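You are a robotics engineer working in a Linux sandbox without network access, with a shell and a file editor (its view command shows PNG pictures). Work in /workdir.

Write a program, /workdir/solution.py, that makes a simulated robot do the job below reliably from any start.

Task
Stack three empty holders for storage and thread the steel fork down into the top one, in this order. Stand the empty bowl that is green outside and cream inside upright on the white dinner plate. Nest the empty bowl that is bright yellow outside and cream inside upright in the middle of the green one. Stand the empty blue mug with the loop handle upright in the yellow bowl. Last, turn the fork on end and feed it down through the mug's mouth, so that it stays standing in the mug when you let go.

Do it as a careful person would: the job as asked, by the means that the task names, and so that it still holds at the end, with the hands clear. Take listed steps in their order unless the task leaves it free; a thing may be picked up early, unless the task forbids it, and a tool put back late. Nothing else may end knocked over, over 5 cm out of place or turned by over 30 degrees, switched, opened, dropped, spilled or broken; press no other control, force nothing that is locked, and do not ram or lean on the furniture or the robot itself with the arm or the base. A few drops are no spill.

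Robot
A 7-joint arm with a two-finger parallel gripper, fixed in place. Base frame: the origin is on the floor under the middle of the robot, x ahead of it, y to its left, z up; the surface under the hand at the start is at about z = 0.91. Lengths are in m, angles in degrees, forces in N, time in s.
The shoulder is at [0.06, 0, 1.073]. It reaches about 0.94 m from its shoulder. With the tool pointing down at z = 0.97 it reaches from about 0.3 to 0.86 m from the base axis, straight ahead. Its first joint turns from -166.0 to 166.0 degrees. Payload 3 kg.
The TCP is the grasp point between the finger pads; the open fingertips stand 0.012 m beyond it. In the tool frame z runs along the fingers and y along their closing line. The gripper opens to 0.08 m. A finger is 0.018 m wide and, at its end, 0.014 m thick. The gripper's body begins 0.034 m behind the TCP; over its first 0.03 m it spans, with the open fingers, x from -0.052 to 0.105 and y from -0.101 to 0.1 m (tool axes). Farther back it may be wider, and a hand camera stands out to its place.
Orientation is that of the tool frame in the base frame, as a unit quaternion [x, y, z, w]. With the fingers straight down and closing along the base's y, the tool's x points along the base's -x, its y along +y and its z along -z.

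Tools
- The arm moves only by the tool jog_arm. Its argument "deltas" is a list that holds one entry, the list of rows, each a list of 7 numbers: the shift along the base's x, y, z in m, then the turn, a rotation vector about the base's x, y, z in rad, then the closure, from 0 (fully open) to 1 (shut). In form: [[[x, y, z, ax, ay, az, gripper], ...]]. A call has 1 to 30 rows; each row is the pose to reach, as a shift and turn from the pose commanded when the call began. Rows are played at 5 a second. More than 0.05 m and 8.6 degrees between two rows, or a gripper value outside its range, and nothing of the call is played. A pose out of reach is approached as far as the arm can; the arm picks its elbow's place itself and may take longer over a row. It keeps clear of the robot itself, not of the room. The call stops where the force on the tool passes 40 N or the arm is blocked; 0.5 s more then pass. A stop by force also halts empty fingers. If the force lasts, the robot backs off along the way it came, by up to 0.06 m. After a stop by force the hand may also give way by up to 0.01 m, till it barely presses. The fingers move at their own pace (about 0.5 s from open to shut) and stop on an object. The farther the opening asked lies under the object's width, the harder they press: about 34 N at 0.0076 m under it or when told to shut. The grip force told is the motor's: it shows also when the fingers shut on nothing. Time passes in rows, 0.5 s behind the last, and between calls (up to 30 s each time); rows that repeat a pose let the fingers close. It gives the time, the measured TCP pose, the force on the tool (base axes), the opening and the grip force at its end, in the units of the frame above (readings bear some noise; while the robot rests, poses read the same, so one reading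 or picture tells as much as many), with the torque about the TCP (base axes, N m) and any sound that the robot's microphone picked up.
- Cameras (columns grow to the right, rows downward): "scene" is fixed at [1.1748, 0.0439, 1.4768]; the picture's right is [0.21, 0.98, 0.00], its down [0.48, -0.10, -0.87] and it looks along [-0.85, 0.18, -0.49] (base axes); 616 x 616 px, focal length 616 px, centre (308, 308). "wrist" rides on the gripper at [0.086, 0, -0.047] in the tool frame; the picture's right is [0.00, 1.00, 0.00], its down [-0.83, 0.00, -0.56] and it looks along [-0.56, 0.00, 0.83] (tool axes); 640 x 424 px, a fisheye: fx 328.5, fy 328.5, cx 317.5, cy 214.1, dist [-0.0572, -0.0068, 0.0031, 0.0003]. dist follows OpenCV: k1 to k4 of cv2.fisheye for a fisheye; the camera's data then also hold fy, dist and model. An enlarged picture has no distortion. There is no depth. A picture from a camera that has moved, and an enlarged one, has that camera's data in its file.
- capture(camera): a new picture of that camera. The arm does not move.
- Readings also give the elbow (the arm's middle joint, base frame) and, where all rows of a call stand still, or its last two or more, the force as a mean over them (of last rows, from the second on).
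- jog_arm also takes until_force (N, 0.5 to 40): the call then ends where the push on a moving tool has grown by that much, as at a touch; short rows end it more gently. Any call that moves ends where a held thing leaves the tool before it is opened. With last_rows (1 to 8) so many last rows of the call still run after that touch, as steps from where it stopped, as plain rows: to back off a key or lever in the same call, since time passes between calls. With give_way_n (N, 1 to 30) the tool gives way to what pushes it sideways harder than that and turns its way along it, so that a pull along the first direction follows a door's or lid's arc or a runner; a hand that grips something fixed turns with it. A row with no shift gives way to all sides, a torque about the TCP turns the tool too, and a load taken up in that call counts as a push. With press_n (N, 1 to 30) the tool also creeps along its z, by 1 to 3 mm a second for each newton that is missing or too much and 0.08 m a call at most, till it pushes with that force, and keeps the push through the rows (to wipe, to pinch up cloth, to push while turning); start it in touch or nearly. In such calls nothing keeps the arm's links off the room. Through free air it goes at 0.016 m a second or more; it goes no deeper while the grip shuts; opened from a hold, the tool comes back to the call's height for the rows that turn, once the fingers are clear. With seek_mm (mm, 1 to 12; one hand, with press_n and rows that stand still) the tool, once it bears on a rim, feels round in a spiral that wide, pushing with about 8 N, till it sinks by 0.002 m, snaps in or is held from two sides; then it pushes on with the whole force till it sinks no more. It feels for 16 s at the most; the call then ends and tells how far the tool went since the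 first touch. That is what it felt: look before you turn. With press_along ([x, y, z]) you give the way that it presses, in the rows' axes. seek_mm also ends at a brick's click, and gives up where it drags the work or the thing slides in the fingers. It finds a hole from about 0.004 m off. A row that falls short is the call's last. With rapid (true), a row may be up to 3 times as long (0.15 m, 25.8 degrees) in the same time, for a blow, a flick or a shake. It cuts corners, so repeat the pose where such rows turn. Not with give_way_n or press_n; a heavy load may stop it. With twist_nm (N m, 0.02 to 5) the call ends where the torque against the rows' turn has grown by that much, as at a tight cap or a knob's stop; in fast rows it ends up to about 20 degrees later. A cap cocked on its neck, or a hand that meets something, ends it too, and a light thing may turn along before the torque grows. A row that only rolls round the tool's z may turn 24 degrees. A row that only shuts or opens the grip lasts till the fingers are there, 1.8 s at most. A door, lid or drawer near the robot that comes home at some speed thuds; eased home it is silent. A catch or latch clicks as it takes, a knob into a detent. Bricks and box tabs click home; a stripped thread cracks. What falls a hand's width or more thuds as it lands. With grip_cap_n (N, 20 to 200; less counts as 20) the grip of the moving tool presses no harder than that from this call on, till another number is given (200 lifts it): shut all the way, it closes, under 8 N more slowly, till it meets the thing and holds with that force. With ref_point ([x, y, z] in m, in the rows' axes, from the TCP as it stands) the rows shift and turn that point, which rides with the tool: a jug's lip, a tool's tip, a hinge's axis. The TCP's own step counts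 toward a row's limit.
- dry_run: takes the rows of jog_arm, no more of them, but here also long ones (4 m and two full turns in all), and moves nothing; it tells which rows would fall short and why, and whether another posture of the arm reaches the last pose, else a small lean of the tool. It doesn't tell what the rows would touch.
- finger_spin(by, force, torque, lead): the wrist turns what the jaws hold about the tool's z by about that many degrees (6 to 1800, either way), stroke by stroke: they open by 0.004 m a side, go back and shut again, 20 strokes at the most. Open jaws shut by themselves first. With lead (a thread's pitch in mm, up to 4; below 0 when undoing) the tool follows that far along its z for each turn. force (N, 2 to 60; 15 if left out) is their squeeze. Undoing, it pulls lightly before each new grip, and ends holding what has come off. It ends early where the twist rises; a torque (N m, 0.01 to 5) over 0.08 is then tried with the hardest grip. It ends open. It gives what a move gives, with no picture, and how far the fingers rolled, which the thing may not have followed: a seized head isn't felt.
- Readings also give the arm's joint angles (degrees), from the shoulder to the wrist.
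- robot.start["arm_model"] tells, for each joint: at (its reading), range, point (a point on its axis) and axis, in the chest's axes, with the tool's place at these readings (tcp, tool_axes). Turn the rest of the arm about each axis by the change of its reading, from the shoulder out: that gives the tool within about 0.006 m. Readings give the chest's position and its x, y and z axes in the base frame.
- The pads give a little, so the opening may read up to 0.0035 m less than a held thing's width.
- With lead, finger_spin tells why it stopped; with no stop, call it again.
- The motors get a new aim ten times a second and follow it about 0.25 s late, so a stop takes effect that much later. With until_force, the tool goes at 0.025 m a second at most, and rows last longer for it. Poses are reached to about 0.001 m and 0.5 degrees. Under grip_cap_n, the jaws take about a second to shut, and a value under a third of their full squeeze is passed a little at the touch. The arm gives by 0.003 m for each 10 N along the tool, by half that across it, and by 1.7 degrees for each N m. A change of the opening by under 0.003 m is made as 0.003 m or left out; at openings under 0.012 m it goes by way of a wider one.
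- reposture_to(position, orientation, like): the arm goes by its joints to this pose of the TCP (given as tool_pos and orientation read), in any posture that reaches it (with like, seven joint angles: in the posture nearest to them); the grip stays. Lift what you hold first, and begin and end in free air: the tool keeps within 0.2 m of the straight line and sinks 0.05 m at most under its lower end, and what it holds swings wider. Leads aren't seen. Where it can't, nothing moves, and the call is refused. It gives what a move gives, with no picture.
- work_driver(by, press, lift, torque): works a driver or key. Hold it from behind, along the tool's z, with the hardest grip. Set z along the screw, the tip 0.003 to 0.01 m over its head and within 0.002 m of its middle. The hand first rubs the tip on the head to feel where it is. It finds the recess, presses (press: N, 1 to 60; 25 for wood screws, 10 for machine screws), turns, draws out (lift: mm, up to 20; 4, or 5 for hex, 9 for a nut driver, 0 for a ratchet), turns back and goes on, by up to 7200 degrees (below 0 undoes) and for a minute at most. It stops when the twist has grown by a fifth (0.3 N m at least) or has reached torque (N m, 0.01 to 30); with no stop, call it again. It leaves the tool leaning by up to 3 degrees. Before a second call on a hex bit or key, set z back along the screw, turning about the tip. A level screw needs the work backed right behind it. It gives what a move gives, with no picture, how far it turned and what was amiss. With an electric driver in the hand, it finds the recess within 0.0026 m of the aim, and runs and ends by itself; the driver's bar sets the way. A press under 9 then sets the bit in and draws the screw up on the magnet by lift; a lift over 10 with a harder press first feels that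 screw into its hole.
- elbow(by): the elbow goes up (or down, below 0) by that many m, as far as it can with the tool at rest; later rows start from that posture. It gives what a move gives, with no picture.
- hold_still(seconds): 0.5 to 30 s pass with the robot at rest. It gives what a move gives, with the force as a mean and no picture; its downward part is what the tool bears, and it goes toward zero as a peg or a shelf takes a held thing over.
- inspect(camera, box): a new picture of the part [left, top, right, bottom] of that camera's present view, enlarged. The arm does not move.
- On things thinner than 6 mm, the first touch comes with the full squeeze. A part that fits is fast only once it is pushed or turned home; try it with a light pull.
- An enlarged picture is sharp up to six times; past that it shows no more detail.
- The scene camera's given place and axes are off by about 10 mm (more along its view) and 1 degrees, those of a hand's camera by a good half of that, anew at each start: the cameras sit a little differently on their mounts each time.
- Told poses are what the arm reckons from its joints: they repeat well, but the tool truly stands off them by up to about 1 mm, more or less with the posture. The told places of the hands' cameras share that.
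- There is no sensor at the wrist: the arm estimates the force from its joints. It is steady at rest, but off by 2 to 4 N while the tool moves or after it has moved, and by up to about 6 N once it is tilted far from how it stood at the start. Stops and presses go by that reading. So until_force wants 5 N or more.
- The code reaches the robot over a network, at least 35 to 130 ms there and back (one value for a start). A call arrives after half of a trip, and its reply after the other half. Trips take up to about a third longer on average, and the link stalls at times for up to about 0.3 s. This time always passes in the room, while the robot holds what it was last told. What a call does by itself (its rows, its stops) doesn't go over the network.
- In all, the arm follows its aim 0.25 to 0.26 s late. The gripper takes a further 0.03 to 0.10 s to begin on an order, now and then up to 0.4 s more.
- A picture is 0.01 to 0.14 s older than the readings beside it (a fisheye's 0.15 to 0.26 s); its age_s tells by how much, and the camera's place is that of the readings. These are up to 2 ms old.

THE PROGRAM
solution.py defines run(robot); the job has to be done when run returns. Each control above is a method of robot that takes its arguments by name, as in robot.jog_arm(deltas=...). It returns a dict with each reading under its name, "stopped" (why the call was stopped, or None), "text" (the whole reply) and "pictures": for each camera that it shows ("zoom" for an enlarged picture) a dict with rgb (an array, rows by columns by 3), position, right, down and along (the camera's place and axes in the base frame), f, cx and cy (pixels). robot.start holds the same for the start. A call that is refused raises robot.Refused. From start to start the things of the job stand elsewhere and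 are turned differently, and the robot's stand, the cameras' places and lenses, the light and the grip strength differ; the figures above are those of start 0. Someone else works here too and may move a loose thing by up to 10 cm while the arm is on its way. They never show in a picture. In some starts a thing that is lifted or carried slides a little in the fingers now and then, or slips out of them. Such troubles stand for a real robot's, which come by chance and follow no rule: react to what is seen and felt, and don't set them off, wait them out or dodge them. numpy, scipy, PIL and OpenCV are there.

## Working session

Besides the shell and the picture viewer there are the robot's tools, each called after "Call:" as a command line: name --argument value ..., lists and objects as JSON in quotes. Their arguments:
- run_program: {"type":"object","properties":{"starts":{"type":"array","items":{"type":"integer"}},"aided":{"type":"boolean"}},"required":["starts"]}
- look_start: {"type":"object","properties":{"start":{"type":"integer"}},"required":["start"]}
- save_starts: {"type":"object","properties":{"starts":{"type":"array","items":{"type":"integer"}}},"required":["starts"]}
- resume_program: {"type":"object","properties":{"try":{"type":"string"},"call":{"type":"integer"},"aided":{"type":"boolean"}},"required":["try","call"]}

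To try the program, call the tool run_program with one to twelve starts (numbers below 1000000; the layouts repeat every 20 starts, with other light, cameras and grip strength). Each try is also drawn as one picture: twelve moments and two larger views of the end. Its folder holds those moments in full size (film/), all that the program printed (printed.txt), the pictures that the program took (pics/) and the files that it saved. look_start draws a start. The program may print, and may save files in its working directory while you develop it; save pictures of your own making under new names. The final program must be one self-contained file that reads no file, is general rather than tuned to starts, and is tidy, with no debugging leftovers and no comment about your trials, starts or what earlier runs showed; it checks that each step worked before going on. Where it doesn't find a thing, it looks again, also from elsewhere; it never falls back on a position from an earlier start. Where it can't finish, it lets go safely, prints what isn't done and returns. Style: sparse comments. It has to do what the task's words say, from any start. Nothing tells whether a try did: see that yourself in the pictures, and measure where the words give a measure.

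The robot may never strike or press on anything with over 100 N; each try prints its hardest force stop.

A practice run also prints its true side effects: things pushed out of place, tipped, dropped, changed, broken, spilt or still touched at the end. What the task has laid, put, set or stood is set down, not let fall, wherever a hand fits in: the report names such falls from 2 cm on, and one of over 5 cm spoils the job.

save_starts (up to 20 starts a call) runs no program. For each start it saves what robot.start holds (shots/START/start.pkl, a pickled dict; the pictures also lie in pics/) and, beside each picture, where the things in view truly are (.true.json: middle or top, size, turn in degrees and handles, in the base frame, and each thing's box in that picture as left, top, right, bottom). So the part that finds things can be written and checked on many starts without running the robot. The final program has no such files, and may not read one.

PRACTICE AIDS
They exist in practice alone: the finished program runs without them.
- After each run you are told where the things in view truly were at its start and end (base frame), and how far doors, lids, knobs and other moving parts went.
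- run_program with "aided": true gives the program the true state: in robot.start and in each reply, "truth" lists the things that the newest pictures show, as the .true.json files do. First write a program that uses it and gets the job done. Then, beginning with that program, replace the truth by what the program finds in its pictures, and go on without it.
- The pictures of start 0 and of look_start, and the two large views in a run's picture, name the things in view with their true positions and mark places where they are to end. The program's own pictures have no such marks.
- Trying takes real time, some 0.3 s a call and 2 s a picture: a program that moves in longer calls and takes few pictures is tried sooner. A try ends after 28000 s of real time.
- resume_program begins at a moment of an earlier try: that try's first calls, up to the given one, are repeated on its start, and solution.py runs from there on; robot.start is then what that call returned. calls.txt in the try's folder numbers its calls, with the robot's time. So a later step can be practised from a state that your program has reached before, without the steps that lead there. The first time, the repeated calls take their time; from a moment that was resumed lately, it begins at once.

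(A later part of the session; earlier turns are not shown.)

```bash
cd /workdir && ls dev && wc -l dev/p*.py && cat dev/p5_job.py
```

```text
base.py
build.sh
c1.py
dbg.py
e1.py
e10.py
e11.py
e12.py
e2.py
e3.py
e4.py
e5.py
e6.py
e7.py
e8.py
e9.py
ed.py
ends.py
exp.sh
exp2.sh
kin.py
lint.py
mont.py
mounts.pkl
mounts2.pkl
p0_head.py
p1_view.py
p2_rim.py
p3_fork.py
p4_arm.py
p5_job.py
show.py
sum.py
t1.py
t10.py
t11.py
t12.py
t13.py
t14.py
t15.py
t16.py
t17.py
t18.py
t19.py
t2.py
t20.py
t21.py
t22.py
t23.py
t24.py
t25.py
t26.py
t27.py
t28.py
t29.py
t3.py
t30.py
t31.py
t32.py
t33.py
t34.py
t35.py
t36.py
t37.py
t38.py
t39.py
t4.py
t40.py
t41.py
t42.py
t43.py
t44.py
t45.py
t46.py
t47.py
t48.py
t49.py
t5.py
t50.py
t51.py
t52.py
t6.py
t7.py
t8.py
t9.py
tutil.py
  118 dev/p0_head.py
  190 dev/p1_view.py
  233 dev/p2_rim.py
  124 dev/p3_fork.py
  192 dev/p4_arm.py
  538 dev/p5_job.py
 1395 total
EYE, GAZE = np.array([0.086, 0.0, -0.047]), np.array([-0.44, 0.0, 0.9])
YAWS = np.arange(-105, 196, 15.0)
FORK_LEAN = 22.0
SWING = dict(y=(1, 0.5), pitch=(60, 1), yaw=(1, 0.5))
PINCH = np.array([-0.008, 0.0, 0.0105])  # the corner of the pads, about which a held fork can swing

# Grips on the fork: camera towards the tines (1) or the handle (-1), pitch, roll, place along it
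STANDING_GRIPS = np.array([(1, 35, 0, -0.05), (1, 30, 0, -0.045)])
FETCHING_GRIPS = np.vstack([combinations([1, -1], [0, 15, 28], [0], [-0.065, -0.045, -0.025, 0, 0.065]),
                            combinations([1, -1], [0, 15], [-11, 11], [-0.005])])

# How a vessel was taken: its rim in the tool frame, what fit_slide made of that, and its handle's side
Taken = namedtuple("Taken", "hold slide handle")


def rim_grasp(name, rim, yaw, side):
    shape, tipped = SHAPES[name], tipping(rim.normal)
    axes = tipped @ axes_of(np.array([0, 0, 0, yaw, 0, side * shape.lean]))
    place = rim.centre + side * shape.wall * tipped @ heading(yaw + 90) + shape.bite * axes[:, 2]
    return np.r_[place, angles_of(axes, yaw)]


def fallen_grasp(rim, yaw, side):
    """A pinch on the wall of a mug that lies on its side, slanted to keep the hand off the counter."""
    tipped = tipping(rim.normal)
    place = rim.centre + side * MUG.wall * tipped @ heading(yaw + 90) - 0.011 * rim.normal
    return np.r_[place, angles_of(tipped @ axes_of(np.array([0, 0, 0, yaw, -38, 0])), yaw)]


def levelled(hold, centre, yaw):
    """The pose that holds a rim level at this centre."""
    x, y, z = hold.normal
    return pose_with(hold.centre, centre, [yaw, *np.degrees([np.arcsin(x), np.arctan2(-y, -z)])])


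def fork_grasp(fork, grip):
    """The pose at which the open fingers straddle the fork and touch the counter."""
    side, pitch, roll, along = grip
    place = fork.origin + along * fork.axes[:, 0]
    middle = bearing(place) + 45
    pose = np.r_[place, middle + wrap(bearing(-side * fork.axes[:, 0]) - middle), pitch, roll]
    tips = combinations([-0.009, 0.009], [-0.027, 0.027], [0.012]) @ axes_of(pose).T
    return at_height(pose, COUNTER - tips[:, 2].min())


class Job:
    def __init__(self, robot):
        self.robot, self.arm = robot, Arm(robot)
        self.mount, self.front, self.clutter = np.zeros(6), None, None
        self.rims, self.handle, self.fork, self.mug_spot = {}, heading(0), None, None
        self.held = self.hold = self.taken = self.grip = self.chosen = None
        self.done, self.seated, self.homes, self.shunned, self.fetches = [], set(), {}, [], 0

    # Looking

    def look(self):
        picture = self.robot.capture(camera="wrist")["pictures"]["wrist"]
        return View(picture, self.mount, self.arm.fingers())

    def glance(self):
        """Where the fixed camera sees the stacked mug, if it does."""
        return spot(View(self.robot.capture(camera="scene")["pictures"]["scene"]), "mug", stacked("mug"))

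    def peer(self, aim, distance, yaw, pitch, used=()):
        """Look at a place from the nearest convenient stand to the given one, but not from the used sides."""
        arm, options = self.arm, combinations(bearing(aim) + YAWS, [pitch, 0, -15])
        wanted = np.array([pose_with(EYE + distance * GAZE, aim, [*option, 0]) for option in options])
        poses = raised(wanted)
        cost = 3 * arm.strain(poses) + np.abs(options - [yaw, pitch]).sum(1) / 120 + 4 * apart(poses, wanted)
        cost += sum(2 * ramp(np.abs(wrap(options[:, 0] - side)), 100, 0) for side in used)
        arm.move(raised(arm.pose), poses[(cost + self.crowding(carried(poses))).argmin()])
        arm.raise_elbow()
        return self.look()

    def circle_round(self, aim, *stands):
        """Views of a place at these distances and pitches, each from a new side."""
        used = []
        for distance, pitch in stands:
            yield self.peer(aim, distance, self.arm.pose[3], pitch, used)
            used.append(self.arm.pose[3])

    def sweep(self, low=-60, high=100):
        """Views of the counter between two bearings, out from the near side and back from the far one."""
        bearings = np.linspace(high, low, int((high - low) / 40) + 2)
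        stands = [(b, 35 * (-1) ** (k + 1), 0) for k, b in enumerate(bearings)] + [(b, 165, 15) for b in bearings[::-1]]
        for b, turn, pitch in stands:
            yield self.peer(0.62 * heading(b) + COUNTER * UP, 0.45, b + turn, pitch)

    def survey(self):
        scene = View(self.robot.start["pictures"]["scene"])
        self.rims = {name: Rim(place, UP, 0, None) for name in STEPS if (place := spot(scene, name)) is not None}
        spread = [bearing(rim.centre) for rim in self.rims.values()] + [-40, 70] * (len(self.rims) < len(STEPS))
        self.take_stock(list(self.sweep(min(spread) - 5, max(spread) + 15)))
        for name in SHAPES:
            if name not in self.rims:
                self.seek(name)

    def take_stock(self, views):
        for _ in range(2):
            sightings = [(view, name, rim) for view in views for name in SHAPES if (rim := search(view, name))]
            if sightings:
                self.mount = calibrate(sightings)
        for name in SHAPES:
            rims = [rim for _, seen, rim in sightings if seen == name]
            if rims:
                self.rims[name] = max(rims, key=lambda rim: sum(
                    other.support * (apart(other.centre, rim.centre) < 0.02) for other in rims) + rim.support)
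        if "mug" in self.rims:
            self.handle = handle_side(views, self.rims["mug"])
        bare = [self.past_dishes(view) for view in views]
        self.front = find_front(bare, np.reshape([rim.centre for rim in self.rims.values()], (-1, 3)))
        self.fork = likeliest_fork(bare, self.front)
        known = [self.body(name) for name in (*self.rims, *["fork"] * (self.fork is not None))]
        self.clutter = map_clutter(views, known, self.front)

    def past_dishes(self, view):
        return view.without(*(self.body(name) for name in self.rims))

    def body(self, name):
        if name == "fork":
            return self.fork.origin + OUTLINE @ self.fork.axes.T
        rim = self.rims[name]
        points = solid(name, rim)
        if name == "mug":
            loop = combinations([0.04, 0.08], [-0.01, 0.01], [-0.075, -0.012])
            points = np.vstack([points, rim.centre + loop @ [self.handle, np.cross(UP, self.handle), rim.normal]])
        return points

    def notice(self, view, name, half):
        """Find a thing on the stack or near where it last was, and remember it."""
        layers = list(SHAPES)
        clear = view.without(*(self.body(other) for other in layers[layers.index(name) + 1:] if other in self.rims))
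        rim = None
        if name in STEPS and STEPS[name].onto in self.rims:
            rim = find_rim(clear, name, np.r_[self.rims[STEPS[name].onto].centre[:2], stacked(name)], 0.04)
        if not rim and name in self.rims:
            last = self.rims[name].centre
            rim = find_rim(clear, name, np.r_[last[:2], COUNTER + height(name)], half) or find_rim(clear, name, last, half)
        if rim:
            self.rims[name] = rim
            if name == "mug":
                self.handle = handle_side([view], rim)
        return bool(rim)

    def seek(self, name):
        """Look for a vessel or the plate where it last was, then from other sides, then everywhere."""
        if name in self.rims:
            views = []
            for view in self.circle_round(self.rims[name].centre, (0.26, 10), (0.34, -15), (0.34, 0)):
                if self.notice(view, name, 0.18) and tilt(self.rims[name].normal) < SHAPES[name].tilt:
                    return view
                views.append(view)
            last = self.rims[name].centre
            if rim := (name == "mug" and find_fallen(views, last)) or find_leaning(views, name, last):
                self.rims[name] = rim
                return views[-1]
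        for view in self.sweep():
            if rim := search(view, name):
                self.rims[name] = rim
                view = self.peer(rim.centre, 0.26, self.arm.pose[3], 10)
                if self.notice(view, name, 0.05):
                    return view
        raise Lost(f"the {TITLES[name]} can't be found standing upright")

    def seek_fork(self):
        """Look for the fork where it last was, then all over the counter from close by."""
        places = [radius * heading(b) + COUNTER * UP for b in range(110, -70, -20) for radius in (0.52, 0.74)]
        guesses = [(place, 1) for place in places if self.front.inland(place) > 0]
        guesses += [(place, 2) for place, _ in guesses[::-1]]
        if self.fork is not None:
            guesses.insert(0, (np.r_[self.fork.origin[:2], COUNTER], 3))
        for place, looks in guesses:
            for view in self.circle_round(place, *[(0.3, 20), (0.33, 20), (0.36, 20)][:looks]):
                if fork := find_fork(self.past_dishes(view), self.front, place, 0.2):
                    self.fork = fork
                    return
        raise Lost("the fork can't be found on the counter")

    # Checking

    def stands(self, name):
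        rim, step = self.rims[name], STEPS[name]
        return (apart(rim.centre, self.rims[step.within].centre) < step.slack
                and abs(rim.centre[2] - stacked(name)) < 0.01 and tilt(rim.normal) < SHAPES[name].tilt)

    def check(self, name):
        """Look at a vessel and its neighbours, and tell whether it is in its place in the stack."""
        view = self.seek(name)
        for other in ("mug", "yellow", "plate"):
            if other != name and apart(self.rims[other].centre, self.rims[name].centre) < 0.3:
                self.notice(view, other, 0.12)
        if name == "mug" and self.stands(name):
            self.mug_spot = self.glance()
        return self.stands(name)

    def fork_stands(self):
        """Tell whether a fork that was last seen near the mug stands in it."""
        mug = self.rims["mug"].centre
        if self.fork is None or apart(self.fork.origin, mug) > 0.1:
            return False
        views = []
        for view in self.circle_round(mug + 0.03 * UP, (0.28, 20), (0.28, 0), (0.28, 0), (0.3, 10)):
            self.notice(view, "mug", 0.12)
            if any(fit_standing_fork([view, other], self.rims["mug"]).score > 0.5 for other in views):
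                self.notice(view, "yellow", 0.12)
                if apart(self.rims["mug"].centre, self.rims["yellow"].centre) > 0.03:
                    raise Lost("the mug has left its place")
                return True
            views.append(view)
        return False

    # Moving

    def gaps(self, points, *ignored):
        """How far each point is from the things of the job and any other clutter."""
        posts = [(rim.centre, SHAPES[name].profile[0][0]) for name, rim in self.rims.items() if name not in ignored]
        if "mug" in self.rims and "mug" not in ignored:
            posts.append((self.rims["mug"].centre + 0.055 * self.handle - 0.012 * UP, 0.023))
        gaps = self.clutter(points) if self.clutter else np.ones(points.shape[:-1])
        for top, radius in posts:
            gaps = np.minimum(gaps, np.maximum(apart(points, top) - radius, points[..., 2] - top[2]))
        return gaps

    def crowding(self, clouds, *ignored):
        risk = 2 * ramp(self.gaps(clouds, *ignored), 0.025, -0.005) ** 2
        return risk.max(-1) + 0.1 * risk.sum(-1)

    def easiest(self, poses, extra, hovers=None):
        """The index of the pose that is best reached from above it, and that pose's cost."""
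        hovers = shifted(poses, 0.07 * UP) if hovers is None else hovers
        cost = self.arm.strain(raised(hovers), hovers, poses) + np.abs(poses[:, 3] - self.arm.pose[3]) / 900 + extra
        for pose in self.shunned:
            cost += (apart(poses, pose) < 0.04) & (np.abs(poses - pose)[:, 3:] < [25, 90, 8]).all(1)
        self.chosen = poses[cost.argmin()]
        return cost.argmin(), cost.min()

    def travel(self, pose):
        arm, high = self.arm, raised(pose)
        arm.go(raised(arm.pose), high)
        if np.linalg.norm(high - pose) > 0.002:
            arm.go(pose, touch=10)

    def follow(self):
        """Move what is known of the held thing along with the hand."""
        arm = self.arm
        if self.held == "fork":
            self.fork = Placing(arm.to_base(self.hold.origin), arm.axes @ self.hold.axes, self.hold.score)
        else:
            self.rims[self.held] = Rim(arm.to_base(self.hold.centre), arm.axes @ self.hold.normal, 0, None)
        if self.held == "mug":
            self.handle = heading(arm.pose[3] + self.taken.handle)

    def carry(self, goal):
        """Take the load to above the goal, as low as is safe, so that a slip does the least harm."""
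        arm = self.arm
        self.follow()
        poses = arm.leg(arm.pose, goal, 0.02)
        load = arm.to_tool(self.body(self.held))
        slack = 0.003 + (SHAPES[self.held].bite if self.held in SHAPES else 0.02)  # how far it can slide and be held
        sagged = load @ Rotation.from_euler("x", [[-15], [15]], degrees=True).as_matrix() + slack * UP
        points = carried(poses, np.vstack([HAND, load, *sagged]))
        rises = COUNTER + 0.02 - points[..., 2].min(1)[:, None] + np.arange(0, 0.22, 0.005)
        risky = self.gaps(points[:, None] + rises[..., None, None] * UP, self.held).min(-1) < 0.015
        heights = poses[:, 2] + np.where(risky, rises + 0.005, rises[:, :1]).max(1)
        rows = np.arange(len(poses))
        poses = drawn_in(at_height(poses, (heights - 0.015 * np.abs(rows - rows[:, None])).max(1)[:, None]))
        arm.insist(arm.trace(arm.leg(arm.pose, poses[0], 0.012), poses))

    def set_down(self, pose):
        if self.arm.move(shifted(pose, 0.025 * UP), touch=7):
            self.arm.move(shifted(pose, -0.015 * UP), step=0.003, touch=6)

    def close_on(self, name, widest):
        self.arm.grip(SHUT)
        if not self.arm.loaded or self.arm.width > widest:
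            raise Blocked(f"the fingers missed the {TITLES[name]}")
        self.held = name

    def let_go(self, back=0.04):
        arm = self.arm
        if self.held:
            self.follow()
        self.held, arm.load = None, np.zeros(3)
        if arm.closure == SHUT:
            arm.grip(min(EASED, closure_for(arm.width + 0.01)))
        arm.move(drawn_back(arm.pose, back), step=0.015)
        arm.move(raised(arm.pose, arm.pose[2] + back))

    def put_back(self):
        """Set whatever is still held down on the counter, and clear the hand."""
        arm = self.arm
        if self.held and arm.loaded:
            if self.held == "fork":
                pose = self.fork_bed()
            else:
                centre = self.homes[self.held] + height(self.held) * UP
                pose = levelled(self.hold, centre, self.best_yaw(centre))
            with suppress(Trouble):
                self.carry(pose)
            if arm.loaded:
                self.set_down(at_height(arm.pose, pose[2]))
        self.let_go(0.04 if arm.pose[2] < SAFE + 0.05 else 0.01)

    # Bowls and mug

    def pick(self, name):
        arm, rim = self.arm, self.rims[name]
        options = combinations(bearing(rim.centre) + YAWS, [-1, 1])
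        poses = np.array([rim_grasp(name, rim, *option) for option in options])
        hovers = at_height(poses, max(SAFE, rim.centre[2] + 0.1))
        extra = self.crowding(carried(poses), name) + 25 * (poses[:, 2].max() - poses[:, 2])
        if name == "mug":
            extra += 3 * ramp(unit(poses[:, :3] - rim.centre) @ self.handle, 0.2, 0.7)
        k, _ = self.easiest(poses, extra, hovers)
        arm.closure = 0.55
        self.travel(hovers[k])
        for gaps in ([0.045], [0.035, 0]):
            rim = find_rim(self.look(), name, rim.centre, 0.02, rim.normal)
            if not rim:
                raise Trouble(f"the {TITLES[name]} is no longer where it was")
            self.rims[name], grasp = rim, rim_grasp(name, rim, *options[k])
            arm.go(*(drawn_back(grasp, gap) for gap in gaps), touch=9)
        self.close_on(name, 0.008)
        axes = axes_of(grasp)
        self.hold = rim._replace(centre=(rim.centre - grasp[:3]) @ axes, normal=rim.normal @ axes)
        slide, _ = fit_slide(self.look(), name, self.hold, arm.position, arm.axes)
        self.taken, arm.load = Taken(self.hold, slide, bearing(self.handle) - arm.pose[3]), self.hold.centre
        self.seated.discard(name)
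        self.homes.setdefault(name, np.r_[rim.centre[:2], COUNTER])

    def right_mug(self):
        """Take the fallen mug by its wall and stand it where it first stood."""
        arm, rim = self.arm, self.rims["mug"]
        views = list(self.circle_round(rim.centre - 0.05 * rim.normal, *[(0.25, -15)] * 3))
        if not (rim := find_fallen(views, rim.centre)):
            raise Trouble("the mug is no longer where it was")
        middle, handle = bearing(rim.centre) + 45, bearing(handle_side(views, rim))
        options = combinations(middle + wrap(bearing(rim.normal) + np.arange(-30, 31, 10) - middle), [-1, 1])
        poses = np.array([fallen_grasp(rim, *option) for option in options])
        hands, hovers = carried(poses), drawn_back(poses, 0.05)
        extra = (self.crowding(hands, "mug") + 3 * ramp(hands[..., 2].min(1), COUNTER + 0.015, COUNTER)
                 + 3 * ramp(np.abs(wrap(options @ [1, 90] - handle)), 60, 15))
        k, cost = self.easiest(poses, extra, hovers)
        if cost > 3:
            raise Lost("the hand can't get at the fallen mug")
        arm.closure = 0.62
        self.travel(hovers[k])
        arm.go(poses[k], touch=9)
        self.close_on("mug", 0.015)
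        self.hold = rim._replace(centre=arm.to_tool(rim.centre), normal=rim.normal @ arm.axes)
        self.taken, arm.load = Taken(self.hold, None, handle - options[k, 0]), self.hold.centre
        self.put_back()

    def check_hold(self):
        """See how the vessel sits in the fingers now, and give the view past it."""
        arm, view = self.arm, self.look()
        arm.check_load()
        slide, score = fit_slide(view, self.held, self.taken.hold, arm.position, arm.axes)
        if score > 0.4:
            self.hold = slid(self.taken.hold, *(slide - self.taken.slide))
        self.follow()
        return view.without(self.body(self.held))

    def best_yaw(self, centre, *ignored):
        """The yaw of the hand that best brings the held rim to this centre."""
        yaws = bearing(centre) + YAWS
        poses = np.array([levelled(self.hold, centre, yaw) for yaw in yaws])
        return yaws[self.easiest(poses, self.crowding(carried(poses), self.held, *ignored))[0]]

    def seat(self, yaw):
        """The pose that has the held vessel in its place in the stack."""
        centre = np.r_[self.rims[STEPS[self.held].onto].centre[:2], stacked(self.held)]
        if self.held == "mug":
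            centre -= 0.005 * heading(yaw + self.taken.handle)  # leaves room for the handle
        return levelled(self.hold, centre, yaw)

    def place(self, name):
        arm, onto = self.arm, STEPS[name].onto
        for _ in range(5):
            yaw = self.best_yaw(np.r_[self.rims[onto].centre[:2], stacked(name)], onto)
            self.carry(self.seat(yaw))
            self.aim(onto)
            seat = self.seat(yaw)
            if apart(seat, arm.pose) < 0.015:
                self.set_down(seat)
                self.check_hold()
                if arm.stopped and abs(self.rims[name].centre[2] - stacked(name)) < 0.013:
                    self.seated.add(name)
                    return self.let_go()
        raise Blocked(f"the {TITLES[name]} would not seat")

    def aim(self, onto):
        """Find what the held vessel goes onto."""
        before = self.rims[onto].centre
        rim = find_rim(self.check_hold(), onto, before, 0.03)
        for rise in (0.04, 0.06):
            if not rim:
                self.arm.go(raised(self.arm.pose, self.arm.pose[2] + rise), step=0.015)
                rim = find_rim(self.check_hold(), onto, before, 0.14)
        if not rim or (onto in STEPS and apart(rim.centre, before) > 0.015):
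            raise Moved(f"the {TITLES[onto]} is no longer where it was")
        self.rims[onto] = rim

    def stack(self, name):
        if not (self.check(name) and name in self.seated):
            if name == "mug" and tilt(self.rims[name].normal) > FALLEN:
                return self.right_mug()
            self.pick(name)
            self.place(name)
            if not self.check(name):
                raise Trouble(f"the {TITLES[name]} does not stand as it should")
        self.done.append(name)

    # Fork

    def plan_fork(self, grips, extra=0):
        poses = np.array([fork_grasp(self.fork, grip) for grip in grips])
        k, cost = self.easiest(poses, self.crowding(carried(poses)) + extra)
        return grips[k], cost

    def pick_fork(self, grip):
        arm, width = self.arm, 2 * fork_edge([grip[3]])[0, 1]
        arm.closure = min(0.6, closure_for(width + 0.018))
        self.travel(shifted(fork_grasp(self.fork, grip), 0.07 * UP))
        fork = fit_lying_fork(self.past_dishes(self.look()), self.front, self.fork)
        if fork.score < 0.33 or fork.axes[:, 0] @ self.fork.axes[:, 0] < 0.9:
            raise Trouble("the fork is no longer where it was")
        self.fork, grasp = fork, fork_grasp(fork, grip)
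        arm.go(shifted(grasp, 0.03 * UP), shifted(grasp, 0.008 * UP), touch=9)
        arm.move(shifted(grasp, -0.008 * UP), step=0.002, touch=6)
        arm.go(shifted(arm.pose, 0.001 * UP))
        self.close_on("fork", width + 0.008)
        self.hold = Placing(arm.to_tool(fork.origin) * [1, 0, 1], arm.axes.T @ fork.axes, fork.score)
        self.grip, arm.load = grip, self.hold.origin
        self.homes.setdefault("fork", fork.origin)

    def fork_bed(self):
        """The pose that lays the held fork where the hand can best take it the right way round."""
        arm, ends = self.arm, list(self.homes.values())
        places = [(a + b) / 2 for i, a in enumerate(ends) for b in ends[i:]]
        turns = Rotation.from_rotvec(np.arange(0, 360, 20)[:, None] * UP, degrees=True).as_matrix()
        forks = [Placing(place, turn, 0) for place in places for turn in turns]
        poses, later = (np.array([fork_grasp(fork, grip) for fork in forks]) for grip in (self.grip, STANDING_GRIPS[0]))
        lying = np.array([fork.origin + OUTLINE[::6] @ fork.axes.T + 0.02 * UP for fork in forks])
        extra = (self.crowding(lying) + self.crowding(carried(poses)) + self.crowding(carried(later))
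                 + ramp(np.abs(later[:, 3] - bearing(later) - 45), 100, 150) + 50 * stretch(shifted(later, 0.07 * UP))
                 + apart(poses, arm.pose) + ramp(self.front.inland(lying).min(1), 0.05, 0))
        return poses[self.easiest(poses, extra)[0]]

    def check_fork(self, stage=SWING):
        """See how the fork sits in the fingers now, and tell how far it seems to have swung."""
        arm, view = self.arm, self.look()
        arm.check_load()
        self.follow()
        view.sight *= cv2.dilate(view.tint["mug"], disc(3)) < 0.5  # the mug's wall may hide the tines
        fork = fit_fork([view], self.fork, [stage], (PINCH - self.hold.origin) @ self.hold.axes, 0.001, COMB)
        if fork.score > 0.45:
            self.hold = Placing(arm.to_tool(fork.origin), arm.axes.T @ fork.axes, fork.score)
        return np.degrees(np.arcsin(abs(fork.axes[:, 0] @ self.fork.axes[:, 2])))

    def fork_pose(self, yaw, depth):
        """The pose that has the fork on end, leaning away from the hand, with its tip this deep in the mug."""
        mug, along = self.rims["mug"], self.hold.axes[:, 0]
        tip = mug.centre - depth * mug.normal - np.interp(depth, [0, MUG_DEPTH], [0, 0.016]) * heading(yaw)
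        pitch = np.degrees(np.arctan2(along[2], along[0])) - 90 + FORK_LEAN
        return pose_with(self.hold.origin + self.hold.axes @ TIP, tip, [yaw, pitch, 0])

    def stand_fork(self):
        arm, mug = self.arm, self.rims["mug"]
        self.check_fork(dict(x=(8, 0.5), y=(2, 0.5), z=(2, 1), yaw=(2, 0.5)))
        inwards = max(0.13 - self.front.inland(self.body("fork")).min(), 0) * self.front.inward
        self.carry(shifted(arm.pose, inwards))
        arm.go(raised(arm.pose, SAFE + 0.02), step=0.02)
        self.check_fork()
        yaws = bearing(mug.centre) + YAWS
        poses, hovers = (np.array([self.fork_pose(yaw, depth) for yaw in yaws]) for depth in (MUG_DEPTH, -0.035))
        extra = self.crowding(carried(poses)) + 0.15 * (1 - heading(yaws) @ self.handle)
        yaw = yaws[self.easiest(poses, extra, hovers)[0]]
        arm.go(self.fork_pose(yaw, -0.035), step=0.02)
        self.check_fork()
        seen = self.glance()
        if seen is not None and self.mug_spot is not None and apart(seen, self.mug_spot) > 0.025:
            raise Moved("the mug is no longer where it was")
        arm.go(self.fork_pose(yaw, -0.02))
        if arm.move(self.fork_pose(yaw, 0), self.fork_pose(yaw, MUG_DEPTH - 0.015), touch=6):
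            arm.move(self.fork_pose(yaw, MUG_DEPTH + 0.003), step=0.002, touch=5)
        if arm.loaded and (arm.pose[2] > self.fork_pose(yaw, MUG_DEPTH - 0.03)[2] or self.check_fork() > 15):
            raise Blocked("the fork would not go in")
        self.let_go(0.07)

    def thread(self):
        if self.fork_stands():
            return self.done.append("fork")
        self.seek_fork()
        grip, cost = self.plan_fork(STANDING_GRIPS)
        if cost < 0.9 + 0.5 * self.fetches:
            self.pick_fork(grip)
            self.stand_fork()
        else:
            self.pick_fork(self.plan_fork(FETCHING_GRIPS, np.abs(FETCHING_GRIPS) @ [0, 0, 0.07, 8])[0])
            self.put_back()
            self.fetches += 1

    def step_back(self):
        if self.done:
            self.done.pop()
        else:
            self.seek("plate")

    def work(self):
        self.survey()
        tries = dict.fromkeys(ORDER, 0)
        while len(self.done) < len(ORDER):
            name = ORDER[len(self.done)]
            tries[name] += 1
            if tries[name] > 10:
                raise Lost(f"the {TITLES[name]} could not be set in place")
            try:
                if name == "fork":
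                    self.thread()
                else:
                    self.stack(name)
            except Trouble as trouble:
                print(f"Trying again: {trouble}")
                if isinstance(trouble, Blocked):
                    self.shunned.append(self.chosen)
                self.put_back()
                if isinstance(trouble, Moved):
                    self.step_back()


def run(robot):
    job = Job(robot)
    try:
        job.work()
    except (Lost, robot.Refused) as reason:
        job.put_back()
        print(f"Not done: {', '.join(TITLES[name] for name in ORDER[len(job.done):])} ({reason})")
```

```bash
cd /workdir && cat dev/p0_head.py dev/p4_arm.py dev/dbg.py dev/t52.py dev/build.sh
```

```text
"""Stack two bowls and a mug on the plate, then stand the fork in the mug.

Poses are [x, y, z, yaw, pitch, roll]; yaw is not wrapped, as it goes with the last joint.
"""
from collections import namedtuple
from contextlib import suppress
from copy import copy
from functools import cached_property

import cv2
import numpy as np
from scipy.interpolate import RegularGridInterpolator
from scipy.ndimage import distance_transform_edt
from scipy.optimize import least_squares
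from scipy.spatial.transform import Rotation

UP = np.array([0.0, 0.0, 1.0])
COUNTER = 0.91

# profile: (radius, depth under the rim) down the outside; seam: radius at which the colour begins;
# tilt: the most that counts as upright; wall, lean and bite: where, how slanted and how deep the rim is pinched
Shape = namedtuple("Shape", "profile seam tilt wall lean bite")
BOWL = Shape(((0.075, 0), (0.0715, 0.013), (0.066, 0.026), (0.058, 0.038), (0.046, 0.051), (0.031, 0.068)),
             0.0730, 7, 0.0725, 19.0, 0.007)
MUG = Shape(((0.039, 0), (0.039, 0.02), (0.039, 0.04), (0.039, 0.065), (0.039, 0.095)), 0.0378, 9, 0.0368, 0.0, 0.016)
MUG_DEPTH = 0.087
FALLEN = 50  # the tilt from which the mug counts as lying on its side
PLATE = Shape(((0.135, 0), (0.075, 0.025)), 0.1345, 11, 0.0, 0.0, 0.0)
SHAPES = {"plate": PLATE, "green": BOWL, "yellow": BOWL, "mug": MUG}
TITLES = {"plate": "plate", "green": "green bowl", "yellow": "yellow bowl", "mug": "mug", "fork": "fork"}

# rise: from the plate's foot to the stacked rim; slack: how far off the middle of `within` it may stand
Step = namedtuple("Step", "onto rise within slack")
STEPS = {"green": Step("plate", 0.074, "plate", 0.035), "yellow": Step("green", 0.099, "plate", 0.04),
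         "mug": Step("yellow", 0.138, "yellow", 0.02)}
ORDER = (*STEPS, "fork")


class Trouble(Exception):
    """A step did not work, but may be tried again."""


class Blocked(Trouble):
    """The arm could not go the chosen way."""


class Moved(Trouble):
    """What the held thing goes onto is not in its place."""


class Lost(Exception):
    """The job can't be finished."""


def heading(degrees):
    a = np.radians(degrees)
    return np.stack([np.cos(a), np.sin(a), np.zeros_like(a)], -1)


def bearing(p):
    return np.degrees(np.arctan2(p[..., 1], p[..., 0]))


def wrap(degrees):
    return (degrees + 180) % 360 - 180


def unit(v):
    return v / (np.linalg.norm(v, axis=-1, keepdims=True) + 1e-12)


def apart(a, b):
    return np.hypot(a[..., 0] - b[..., 0], a[..., 1] - b[..., 1])


def tilt(normal):
    return np.degrees(np.arccos(np.clip(normal[2], -1, 1)))


def ramp(x, low, high):
    return np.clip((x - low) / (high - low), 0, 1)


def height(name):
    return SHAPES[name].profile[-1][1]


def stacked(name):
    return COUNTER + STEPS[name].rise


def disc(radius):
    return cv2.getStructuringElement(cv2.MORPH_ELLIPSE, (2 * radius + 1, 2 * radius + 1))


def combinations(*values):
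    return np.stack(np.meshgrid(*values, indexing="ij"), -1).reshape(-1, len(values))


def grid(centre, half, step, z):
    d = np.arange(-half, half + step / 2, step)
    return combinations(centre[0] + d, centre[1] + d, [z]).reshape(len(d), len(d), 3)


def tipping(normal):
    """The least turn that takes the upright to this normal."""
    return Rotation.from_quat([-normal[1], normal[0], 0, 1 + normal[2]]).as_matrix()


def circle(centre, normal, radius, angles):
    return centre + radius * heading(angles) @ tipping(normal).T


def within_reach(points):
    r = np.hypot(points[..., 0], points[..., 1])
    return (r > 0.25) & (r < 0.92) & (np.abs(bearing(points)) < 140)


SAFE = 1.09  # a hand at this height passes over the dishes
SHUT, EASED = 1.0, 0.75
SHOULDER = np.array([0.06, 0.0, 1.073])
DOWN = np.diag([-1.0, 1.0, -1.0])
HAND = np.vstack([combinations([0], [-0.032, -0.008, 0.008, 0.032], [0.012]),
                  combinations([-0.03, 0.03], np.linspace(-0.101, 0.101, 9), [-0.034, -0.07]),
                  combinations([-0.052], [-0.02, 0.02], [-0.055, -0.09]),
                  combinations([0.075, 0.095, 0.112], [-0.015, 0.015], [-0.035, -0.07]),
                  *(circle(-back * UP, UP, 0.06, np.arange(0, 360, 45.0)) for back in (0.12, 0.17))])


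def closure_for(opening):
    return max(1 - opening / 0.08, 0)


def axes_of(poses):
    angles = (poses[..., 3:] * [-1, 1, 1]).reshape(-1, 3)
    return (DOWN @ Rotation.from_euler("ZYX", angles, degrees=True).as_matrix()).reshape(*poses.shape[:-1], 3, 3)


def angles_of(axes, near):
    """Yaw, pitch and roll of these tool axes, with the yaw nearest to the given one."""
    yaw, pitch, roll = Rotation.from_matrix(DOWN @ axes).as_euler("ZYX", degrees=True) * [-1, 1, 1]
    return np.array([near + wrap(yaw - near), pitch, roll])


def pose_with(point, place, angles):
    """The pose with these angles that brings a point of the tool frame to a place."""
    pose = np.r_[place, angles]
    return shifted(pose, -axes_of(pose) @ point)


def shifted(poses, shift):
    return np.concatenate([poses[..., :3] + shift, poses[..., 3:]], -1)


def drawn_back(poses, distance):
    return shifted(poses, -distance * axes_of(poses)[..., 2])


def at_height(poses, z):
    return shifted(poses, (z - poses[..., 2:3]) * UP)


def stretch(poses):
    """How far the wrist lies beyond the arm's easy reach."""
    along = axes_of(poses)[..., 2]
    wrist = poses[..., :3] - 0.207 * along - SHOULDER
    span = np.hypot(np.linalg.norm(np.cross(wrist, along), axis=-1) - 0.088, (wrist * along).sum(-1))
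    return np.maximum(span - 0.695, 0)


def drawn_in(poses, allowed=0.0):
    for _ in range(3):
        poses = shifted(poses, -np.maximum(stretch(poses) - allowed, 0)[..., None] * heading(bearing(poses)))
    return poses


def raised(poses, z=SAFE):
    return drawn_in(at_height(poses, np.maximum(poses[..., 2:3], z)))


def carried(poses, points=HAND):
    return poses[..., None, :3] + points @ np.swapaxes(axes_of(poses), -1, -2)


def between(a, b, share, point):
    """A pose part of the way from a to b, with this point of the tool on an arc round the robot."""
    def blend(p, q):
        return p + (q - p) * share

    allowed = np.maximum(stretch(a), stretch(b))
    a, b = (shifted(pose, axes_of(pose) @ point) for pose in (a, b))
    poses = a + (b - a) * np.asarray(share)[..., None]
    radius = blend(np.hypot(a[..., 0], a[..., 1]), np.hypot(b[..., 0], b[..., 1]))
    poses[..., :2] = radius[..., None] * heading(blend(bearing(a), bearing(b)))[..., :2]
    return drawn_in(shifted(poses, -axes_of(poses) @ point), allowed)


class Arm:
    def __init__(self, robot):
        self.robot, self.closure, self.load = robot, 0.0, np.zeros(3)
        model, chest = robot.start["arm_model"], np.array(robot.start["chest position"])
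        self.zero, self.limits = np.radians(model["at"]), np.array(model["range"], float)
        self.limits[0] = -135, 135  # the robot's column stands behind
        self.limits[3, 0] = 30  # the elbow is straight well before its stop
        self.pivots, self.shafts = np.array(model["point"]) + chest, unit(np.array(model["axis"], float))
        self.tool = np.array(model["tcp"]) + chest, np.array(model["tool_axes"]).T
        self.note(robot.start)

    def note(self, reply):
        self.position = np.array(reply["tool_pos"], float)
        self.axes = Rotation.from_quat(reply["orientation"]).as_matrix()
        self.joints = np.radians(reply["joint angles"])
        self.pose = np.r_[self.position, angles_of(self.axes, np.degrees(self.joints @ [1, 0, 1, 0, 0, 0, -1]))]
        self.width, self.stopped = reply["gripper_width"], reply.get("stopped")

    def play(self, poses, **options):
        turns = Rotation.from_matrix(axes_of(poses) @ self.axes.T).as_rotvec()
        rows = np.column_stack([poses[:, :3] - self.position, turns, np.full(len(poses), self.closure)])
        self.note(self.robot.jog_arm(deltas=[rows.tolist()], **options))

    def leg(self, start, goal, step, eased=True):
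        fine = between(start, goal, np.linspace(0, 1, 21), self.load)
        length = np.linalg.norm(np.diff(fine[:, :3], axis=0), axis=1).max() * 20
        count = int(max(length / step, np.abs(goal - start)[3:].sum() / 5.4)) + 1
        share = np.arange(1, count + 1) / count
        return between(start, goal, share * share * (3 - 2 * share) if eased else share, self.load)

    def trace(self, *legs, touch=None):
        """Go along these poses; tell whether the last was reached."""
        path = np.vstack([*legs, legs[-1][-1]])
        for part in np.array_split(path, -(-len(path) // 30)):
            self.play(part, **({"until_force": touch} if touch else {}))
            if self.stopped or np.linalg.norm(self.position - part[-1, :3]) > 0.006:
                return False
            if np.abs(self.pose - part[-1])[3:].max() > 2.5:
                return False
        return True

    def move(self, *goals, step=0.03, touch=None):
        legs = (self.leg(start, goal, step, not touch) for start, goal in zip((self.pose, *goals), goals))
        return self.trace(*legs, touch=touch)

    def check_load(self):
        if self.closure == SHUT and not self.loaded:
            raise Trouble("the load slipped out of the fingers")

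    def insist(self, reached):
        self.check_load()
        if not reached:
            raise Blocked(self.stopped or "the arm fell short")

    def go(self, *goals, **options):
        self.insist(self.move(*goals, **options))

    def raise_elbow(self):
        """Bring an elbow that has drifted to the side back up."""
        if abs(np.degrees(self.joints[2])) > 35:
            with suppress(self.robot.Refused):
                self.note(self.robot.elbow(by=0.2))

    def grip(self, closure):
        self.closure = closure
        self.play(np.array([self.pose] * 4))

    @property
    def loaded(self):
        return self.closure == SHUT and self.width > 0.0015

    def to_base(self, points):
        return self.position + points @ self.axes.T

    def to_tool(self, points):
        return (points - self.position) @ self.axes

    def fingers(self):
        tip = combinations([-0.012, 0.012], self.width / 2 + np.array([-0.001, 0.018]), [0.013])
        root = combinations([-0.014, 0.014], self.width / 2 + np.array([0.0, 0.032]), [-0.036])
        return [self.to_base(np.vstack([tip, root]) * [1, side, 1]) for side in (-1, 1)]

    def forward(self, joints):
        """Tool positions, tool axes and Jacobians for rows of joint angles."""
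        axes, origin = np.tile(np.eye(3), (len(joints), 1, 1)), np.zeros((len(joints), 3))
        shafts, pivots = [], []
        for shaft, pivot, angle in zip(self.shafts, self.pivots, (joints - self.zero).T):
            shafts.append(axes @ shaft)
            pivots.append(axes @ pivot + origin)
            axes = axes @ Rotation.from_rotvec(np.outer(angle, shaft)).as_matrix()
            origin = pivots[-1] - axes @ pivot
        position, shafts = axes @ self.tool[0] + origin, np.stack(shafts, 1)
        swings = np.cross(shafts, position[:, None] - np.stack(pivots, 1))
        return position, axes @ self.tool[1], np.concatenate([swings, shafts], 2).transpose(0, 2, 1)

    def strain(self, *legs):
        """For rows of routes, a cost for nearing the joints' limits; 1 or more is out of range."""
        joints, start, worst = np.tile(self.joints, (len(legs[0]), 1)), self.pose, 0
        for goals in legs:
            for share in (*np.linspace(0, 1, 15)[1:], 1.0, 1.0):
                poses = between(start, goals, share, self.load)
                position, axes, jacobian = self.forward(joints)
                turns = Rotation.from_matrix(axes_of(poses) @ axes.transpose(0, 2, 1)).as_rotvec()
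                error = np.column_stack([poses[:, :3] - position, turns])
                square = jacobian @ jacobian.transpose(0, 2, 1) + 1e-4 * np.eye(6)
                joints = joints + np.einsum("nij,ni->nj", jacobian, np.linalg.solve(square, error[..., None])[..., 0])
                margins = np.minimum(np.degrees(joints) - self.limits[:, 0], self.limits[:, 1] - np.degrees(joints))
                worst = np.maximum(worst, (np.maximum(1 - margins / 25, 0) ** 2).sum(1))
            worst = np.maximum(worst, 200 * np.linalg.norm(error[:, :3], axis=1))
            start = goals
        return worst




# ---------------------------------------------------------------- development only
import pickle as _pk, time as _tm, traceback as _tb
_LOG = []; _T = {}; _J = []
def _truth(reply):
    T = reply.get('truth')
    if not T: return
    for t in T:
        if 'centre' not in t: continue
        n = {'dinner plate': 'plate'}.get(t['name'], t['name'])
        if n == 'cereal bowl':
            if 'green' not in _T: n = 'green'
            elif 'yellow' not in _T: n = 'yellow'
            else:
                both = [u for u in T if u['name'] == 'cereal bowl']
                if len(both) == 2: n = 'green' if t is both[0] else 'yellow'
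                else: n = min(('green', 'yellow'), key=lambda k: np.linalg.norm(np.array(_T[k]['centre']) - t['centre']))
        _T[n] = t
def _rim(n):
    t = _T[n]; c = np.array(t['centre'], float)
    if n == 'mug': c -= 0.0187 * heading(t['yaw'])
    if n != 'fork': c[2] += height(n) / 2
    return c
class _Robot:
    def __init__(s, r):
        s.r = r; s.start = r.start; s.Refused = r.Refused; s.t = 0; s.n = 0; _truth(r.start)
    def __getattr__(s, name):
        def call(**kw):
            o = getattr(s.r, name)(**kw); s.t = o.get('t', s.t); s.n += 1; s.why = o.get('out of reach, approached as far as the arm can')
            if name == 'capture' and kw['camera'] == 'wrist':
                old = {k: np.array(v['centre']) for k, v in _T.items()}; _truth(o); j = _J[0]
                for k in old:
                    d = np.array(_T[k]['centre']) - old[k]
                    if np.linalg.norm(d) > 0.004 and k != j.held: print(f'      ~ {k} moved {np.round(d, 3)} tilt {_T[k]["tilt"]}')
                pic = dict(list(o['pictures'].values())[0])
                _LOG.append(dict(n=s.n, pic=pic, truth=dict(_T), pose=j.arm.pose, joints=j.arm.joints, w=j.arm.width, held=j.held, hold=None if j.hold is None else tuple(j.hold[:2]), taken=j.taken and (j.taken.hold[:2], j.taken.slide), mount=j.mount,
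                                 rims={k: (v.centre, v.normal) for k, v in j.rims.items()}, handle=j.handle, by=[f.name for f in _tb.extract_stack()[-6:-1]]))
            if o.get('stopped') and not ('as much as was asked' in o['stopped'] and kw['deltas'][0][0][2] > -0.0031 and kw['deltas'][0][-1][2] < -0.009): print(f'      ! call {s.n} stop {o["stopped"][:90]} at {o["tool_pos"]} F {o["contact_force"]} w {o["gripper_width"]}')
            return o
        return call
def _state(j, names):
    out = ''
    for n in names:
        if n == 'fork':
            f = j.fork
            if j.held == 'fork': f = Placing(j.arm.to_base(j.hold.origin), j.arm.axes @ j.hold.axes, j.hold.score)
            if f is None: out += ' fork None'; continue
            out += f' fork sc {f.score:.2f}'
            if j.held == 'fork': out += f' hold {np.round(j.hold.origin * 1000)} ang {np.degrees(np.arctan2(j.hold.axes[2, 0], j.hold.axes[0, 0])):.1f}'
            if n in _T:
                p = f.origin + OUTLINE @ f.axes.T
                out += f' e {np.round(((p.min(0) + p.max(0)) / 2 - _T[n]["centre"]) * 1000)} yaw {wrap(bearing(f.axes[:, 0]) - _T[n]["yaw"]):.0f} tilt {tilt(f.axes[:, 2]):.0f}/{_T[n]["tilt"]}'
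        elif n in j.rims:
            r = j.rims[n]; out += f' {n} sup {r.support:.2f} tilt {tilt(r.normal):.0f}'
            if n in _T:
                out += f'/{_T[n]["tilt"]} e {np.round((r.centre - _rim(n)) * 1000)}'
                if n == 'mug': out += f' h {wrap(bearing(j.handle) - _T[n]["yaw"]):.0f}'
        else: out += f' {n} None'
        out += ' |'
    return out
def _trace(name, names):
    f = getattr(Job, name)
    def g(j, *a, **k):
        try: o = f(j, *a, **k)
        except Exception as e:
            print(f'{j.robot.n:3d} {j.robot.t:6.1f} {name} raised {e!r}'); raise
        shown = (o[0].tolist(), round(float(o[1]), 2)) if isinstance(o, tuple) else '' if o is None or isinstance(o, View) else np.round(o, 3) if isinstance(o, np.ndarray) else o
        print(f'{j.robot.n:3d} {j.robot.t:6.1f} {name} {shown} w {j.arm.width} yaw {j.arm.pose[3] - bearing(j.arm.pose):.0f}', _state(j, names(j, *a))); return o
    setattr(Job, name, g)
_trace('survey', lambda j: ['plate', 'green', 'yellow', 'mug', 'fork'])
for _n in ('check', 'pick'): _trace(_n, lambda j, n, *a: [n])
_trace('aim', lambda j, o, *a: [j.held, o])
_trace('check_hold', lambda j, *a: [j.held])
for _n in ('seek_fork', 'pick_fork', 'check_fork'): _trace(_n, lambda j, *a: ['fork'])
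for _n in ('plan_fork', 'put_back', 'stand_fork', 'glance'): _trace(_n, lambda j, *a: [])
_trace('fork_stands', lambda j, *a: ['mug', 'yellow'])
_mv = Arm.trace
def _move(a, *g, **k):
    if _tb.extract_stack()[-2].name == 'carry': print('      route', np.round((g[1][::2, 2] - a.pose[2]) * 100).astype(int))
    ok = _mv(a, *g, **k)
    if not ok and not a.stopped: print(f'      ? call {a.robot.n} short at {np.round(a.pose, 3)} goal {np.round(g[-1][-1], 3)} joints {np.degrees(a.joints).round()} {a.robot.why}')
    return ok
Arm.trace = _move
_ez = Job.easiest
def _easiest(j, p, x, h=None):
    k, c = _ez(j, p, x, h)
    if c > 0.6: print(f'      cost {c:.2f} extra {(x + 0 * p[:, 0])[k]:.2f}')
    return k, c
Job.easiest = _easiest
_fs = fit_standing_fork
def fit_standing_fork(v, m):
    f = _fs(v, m); print(f'      standing score {f.score:.2f}'); return f
_init = Job.__init__
def _i(j, r): _J.append(j); _init(j, r)
Job.__init__ = _i
_run = run
def run(robot):
    import io, contextlib
    buf = io.StringIO()
    try:
        with contextlib.redirect_stdout(buf): _run(_Robot(robot))
    except Exception as e:
        buf.write(_tb.format_exc().replace('\n', '\n  ')); print('CRASH', repr(e)[:150], [f'{f.name}:{f.lineno}' for f in _tb.extract_tb(e.__traceback__)[-3:]])
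    finally:
        open('trace.txt', 'w').write(buf.getvalue())
        print('; '.join(l[:60] for l in buf.getvalue().splitlines() if l[:1].isalpha()))
        _pk.dump(_LOG, open('log.pkl', 'wb')); print('cpu', round(_tm.process_time()))
import sys; sys.path.insert(0,'/workdir/dev')
from t51 import *
for run in sys.argv[1:]:
    j,V,P=survey(run)
    for n in ('green','yellow','mug'): j.rims[n]=j.rims[n]._replace(centre=np.r_[j.rims['plate'].centre[:2],stacked(n)])
    f=j.fork
    if f.axes[:,0]@heading(141)<0: f=f._replace(axes=f.axes*[-1,-1,1])
    poses=np.array([fork_grasp(f,g) for g in FETCHING_GRIPS])
    c=j.crowding(carried(poses)); k,cost=j.easiest(poses,c+np.abs(FETCHING_GRIPS)@[0,0,0.07,8])
    print(run,FETCHING_GRIPS[k],round(cost,2),round(c[k],2)); print(np.round(c[:30].reshape(6,5),1).tolist(),np.round(c[30:],1))
    for g in combinations([1,-1],[0,8,15],[0],[0.04,0.05,0.065]):
        p=fork_grasp(f,g)[None]; h=shifted(p,0.07*UP)
        print(g,np.round(p[0],3),round(float(np.hypot(*p[0,:2])),3),'stretch',stretch(h).round(3),stretch(p).round(3),'strain',j.arm.strain(raised(h),h,p).round(2),'crowd',j.crowding(carried(p)).round(2))
#!/bin/sh
cd /workdir/dev
cat p0_head.py p1_view.py p2_rim.py p3_fork.py p4_arm.py p5_job.py > ../solution.py
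[ "$1" = final ] || cat dbg.py >> ../solution.py
python -c "compile(open('../solution.py').read(), 's', 'exec')" && wc -l ../solution.py
```

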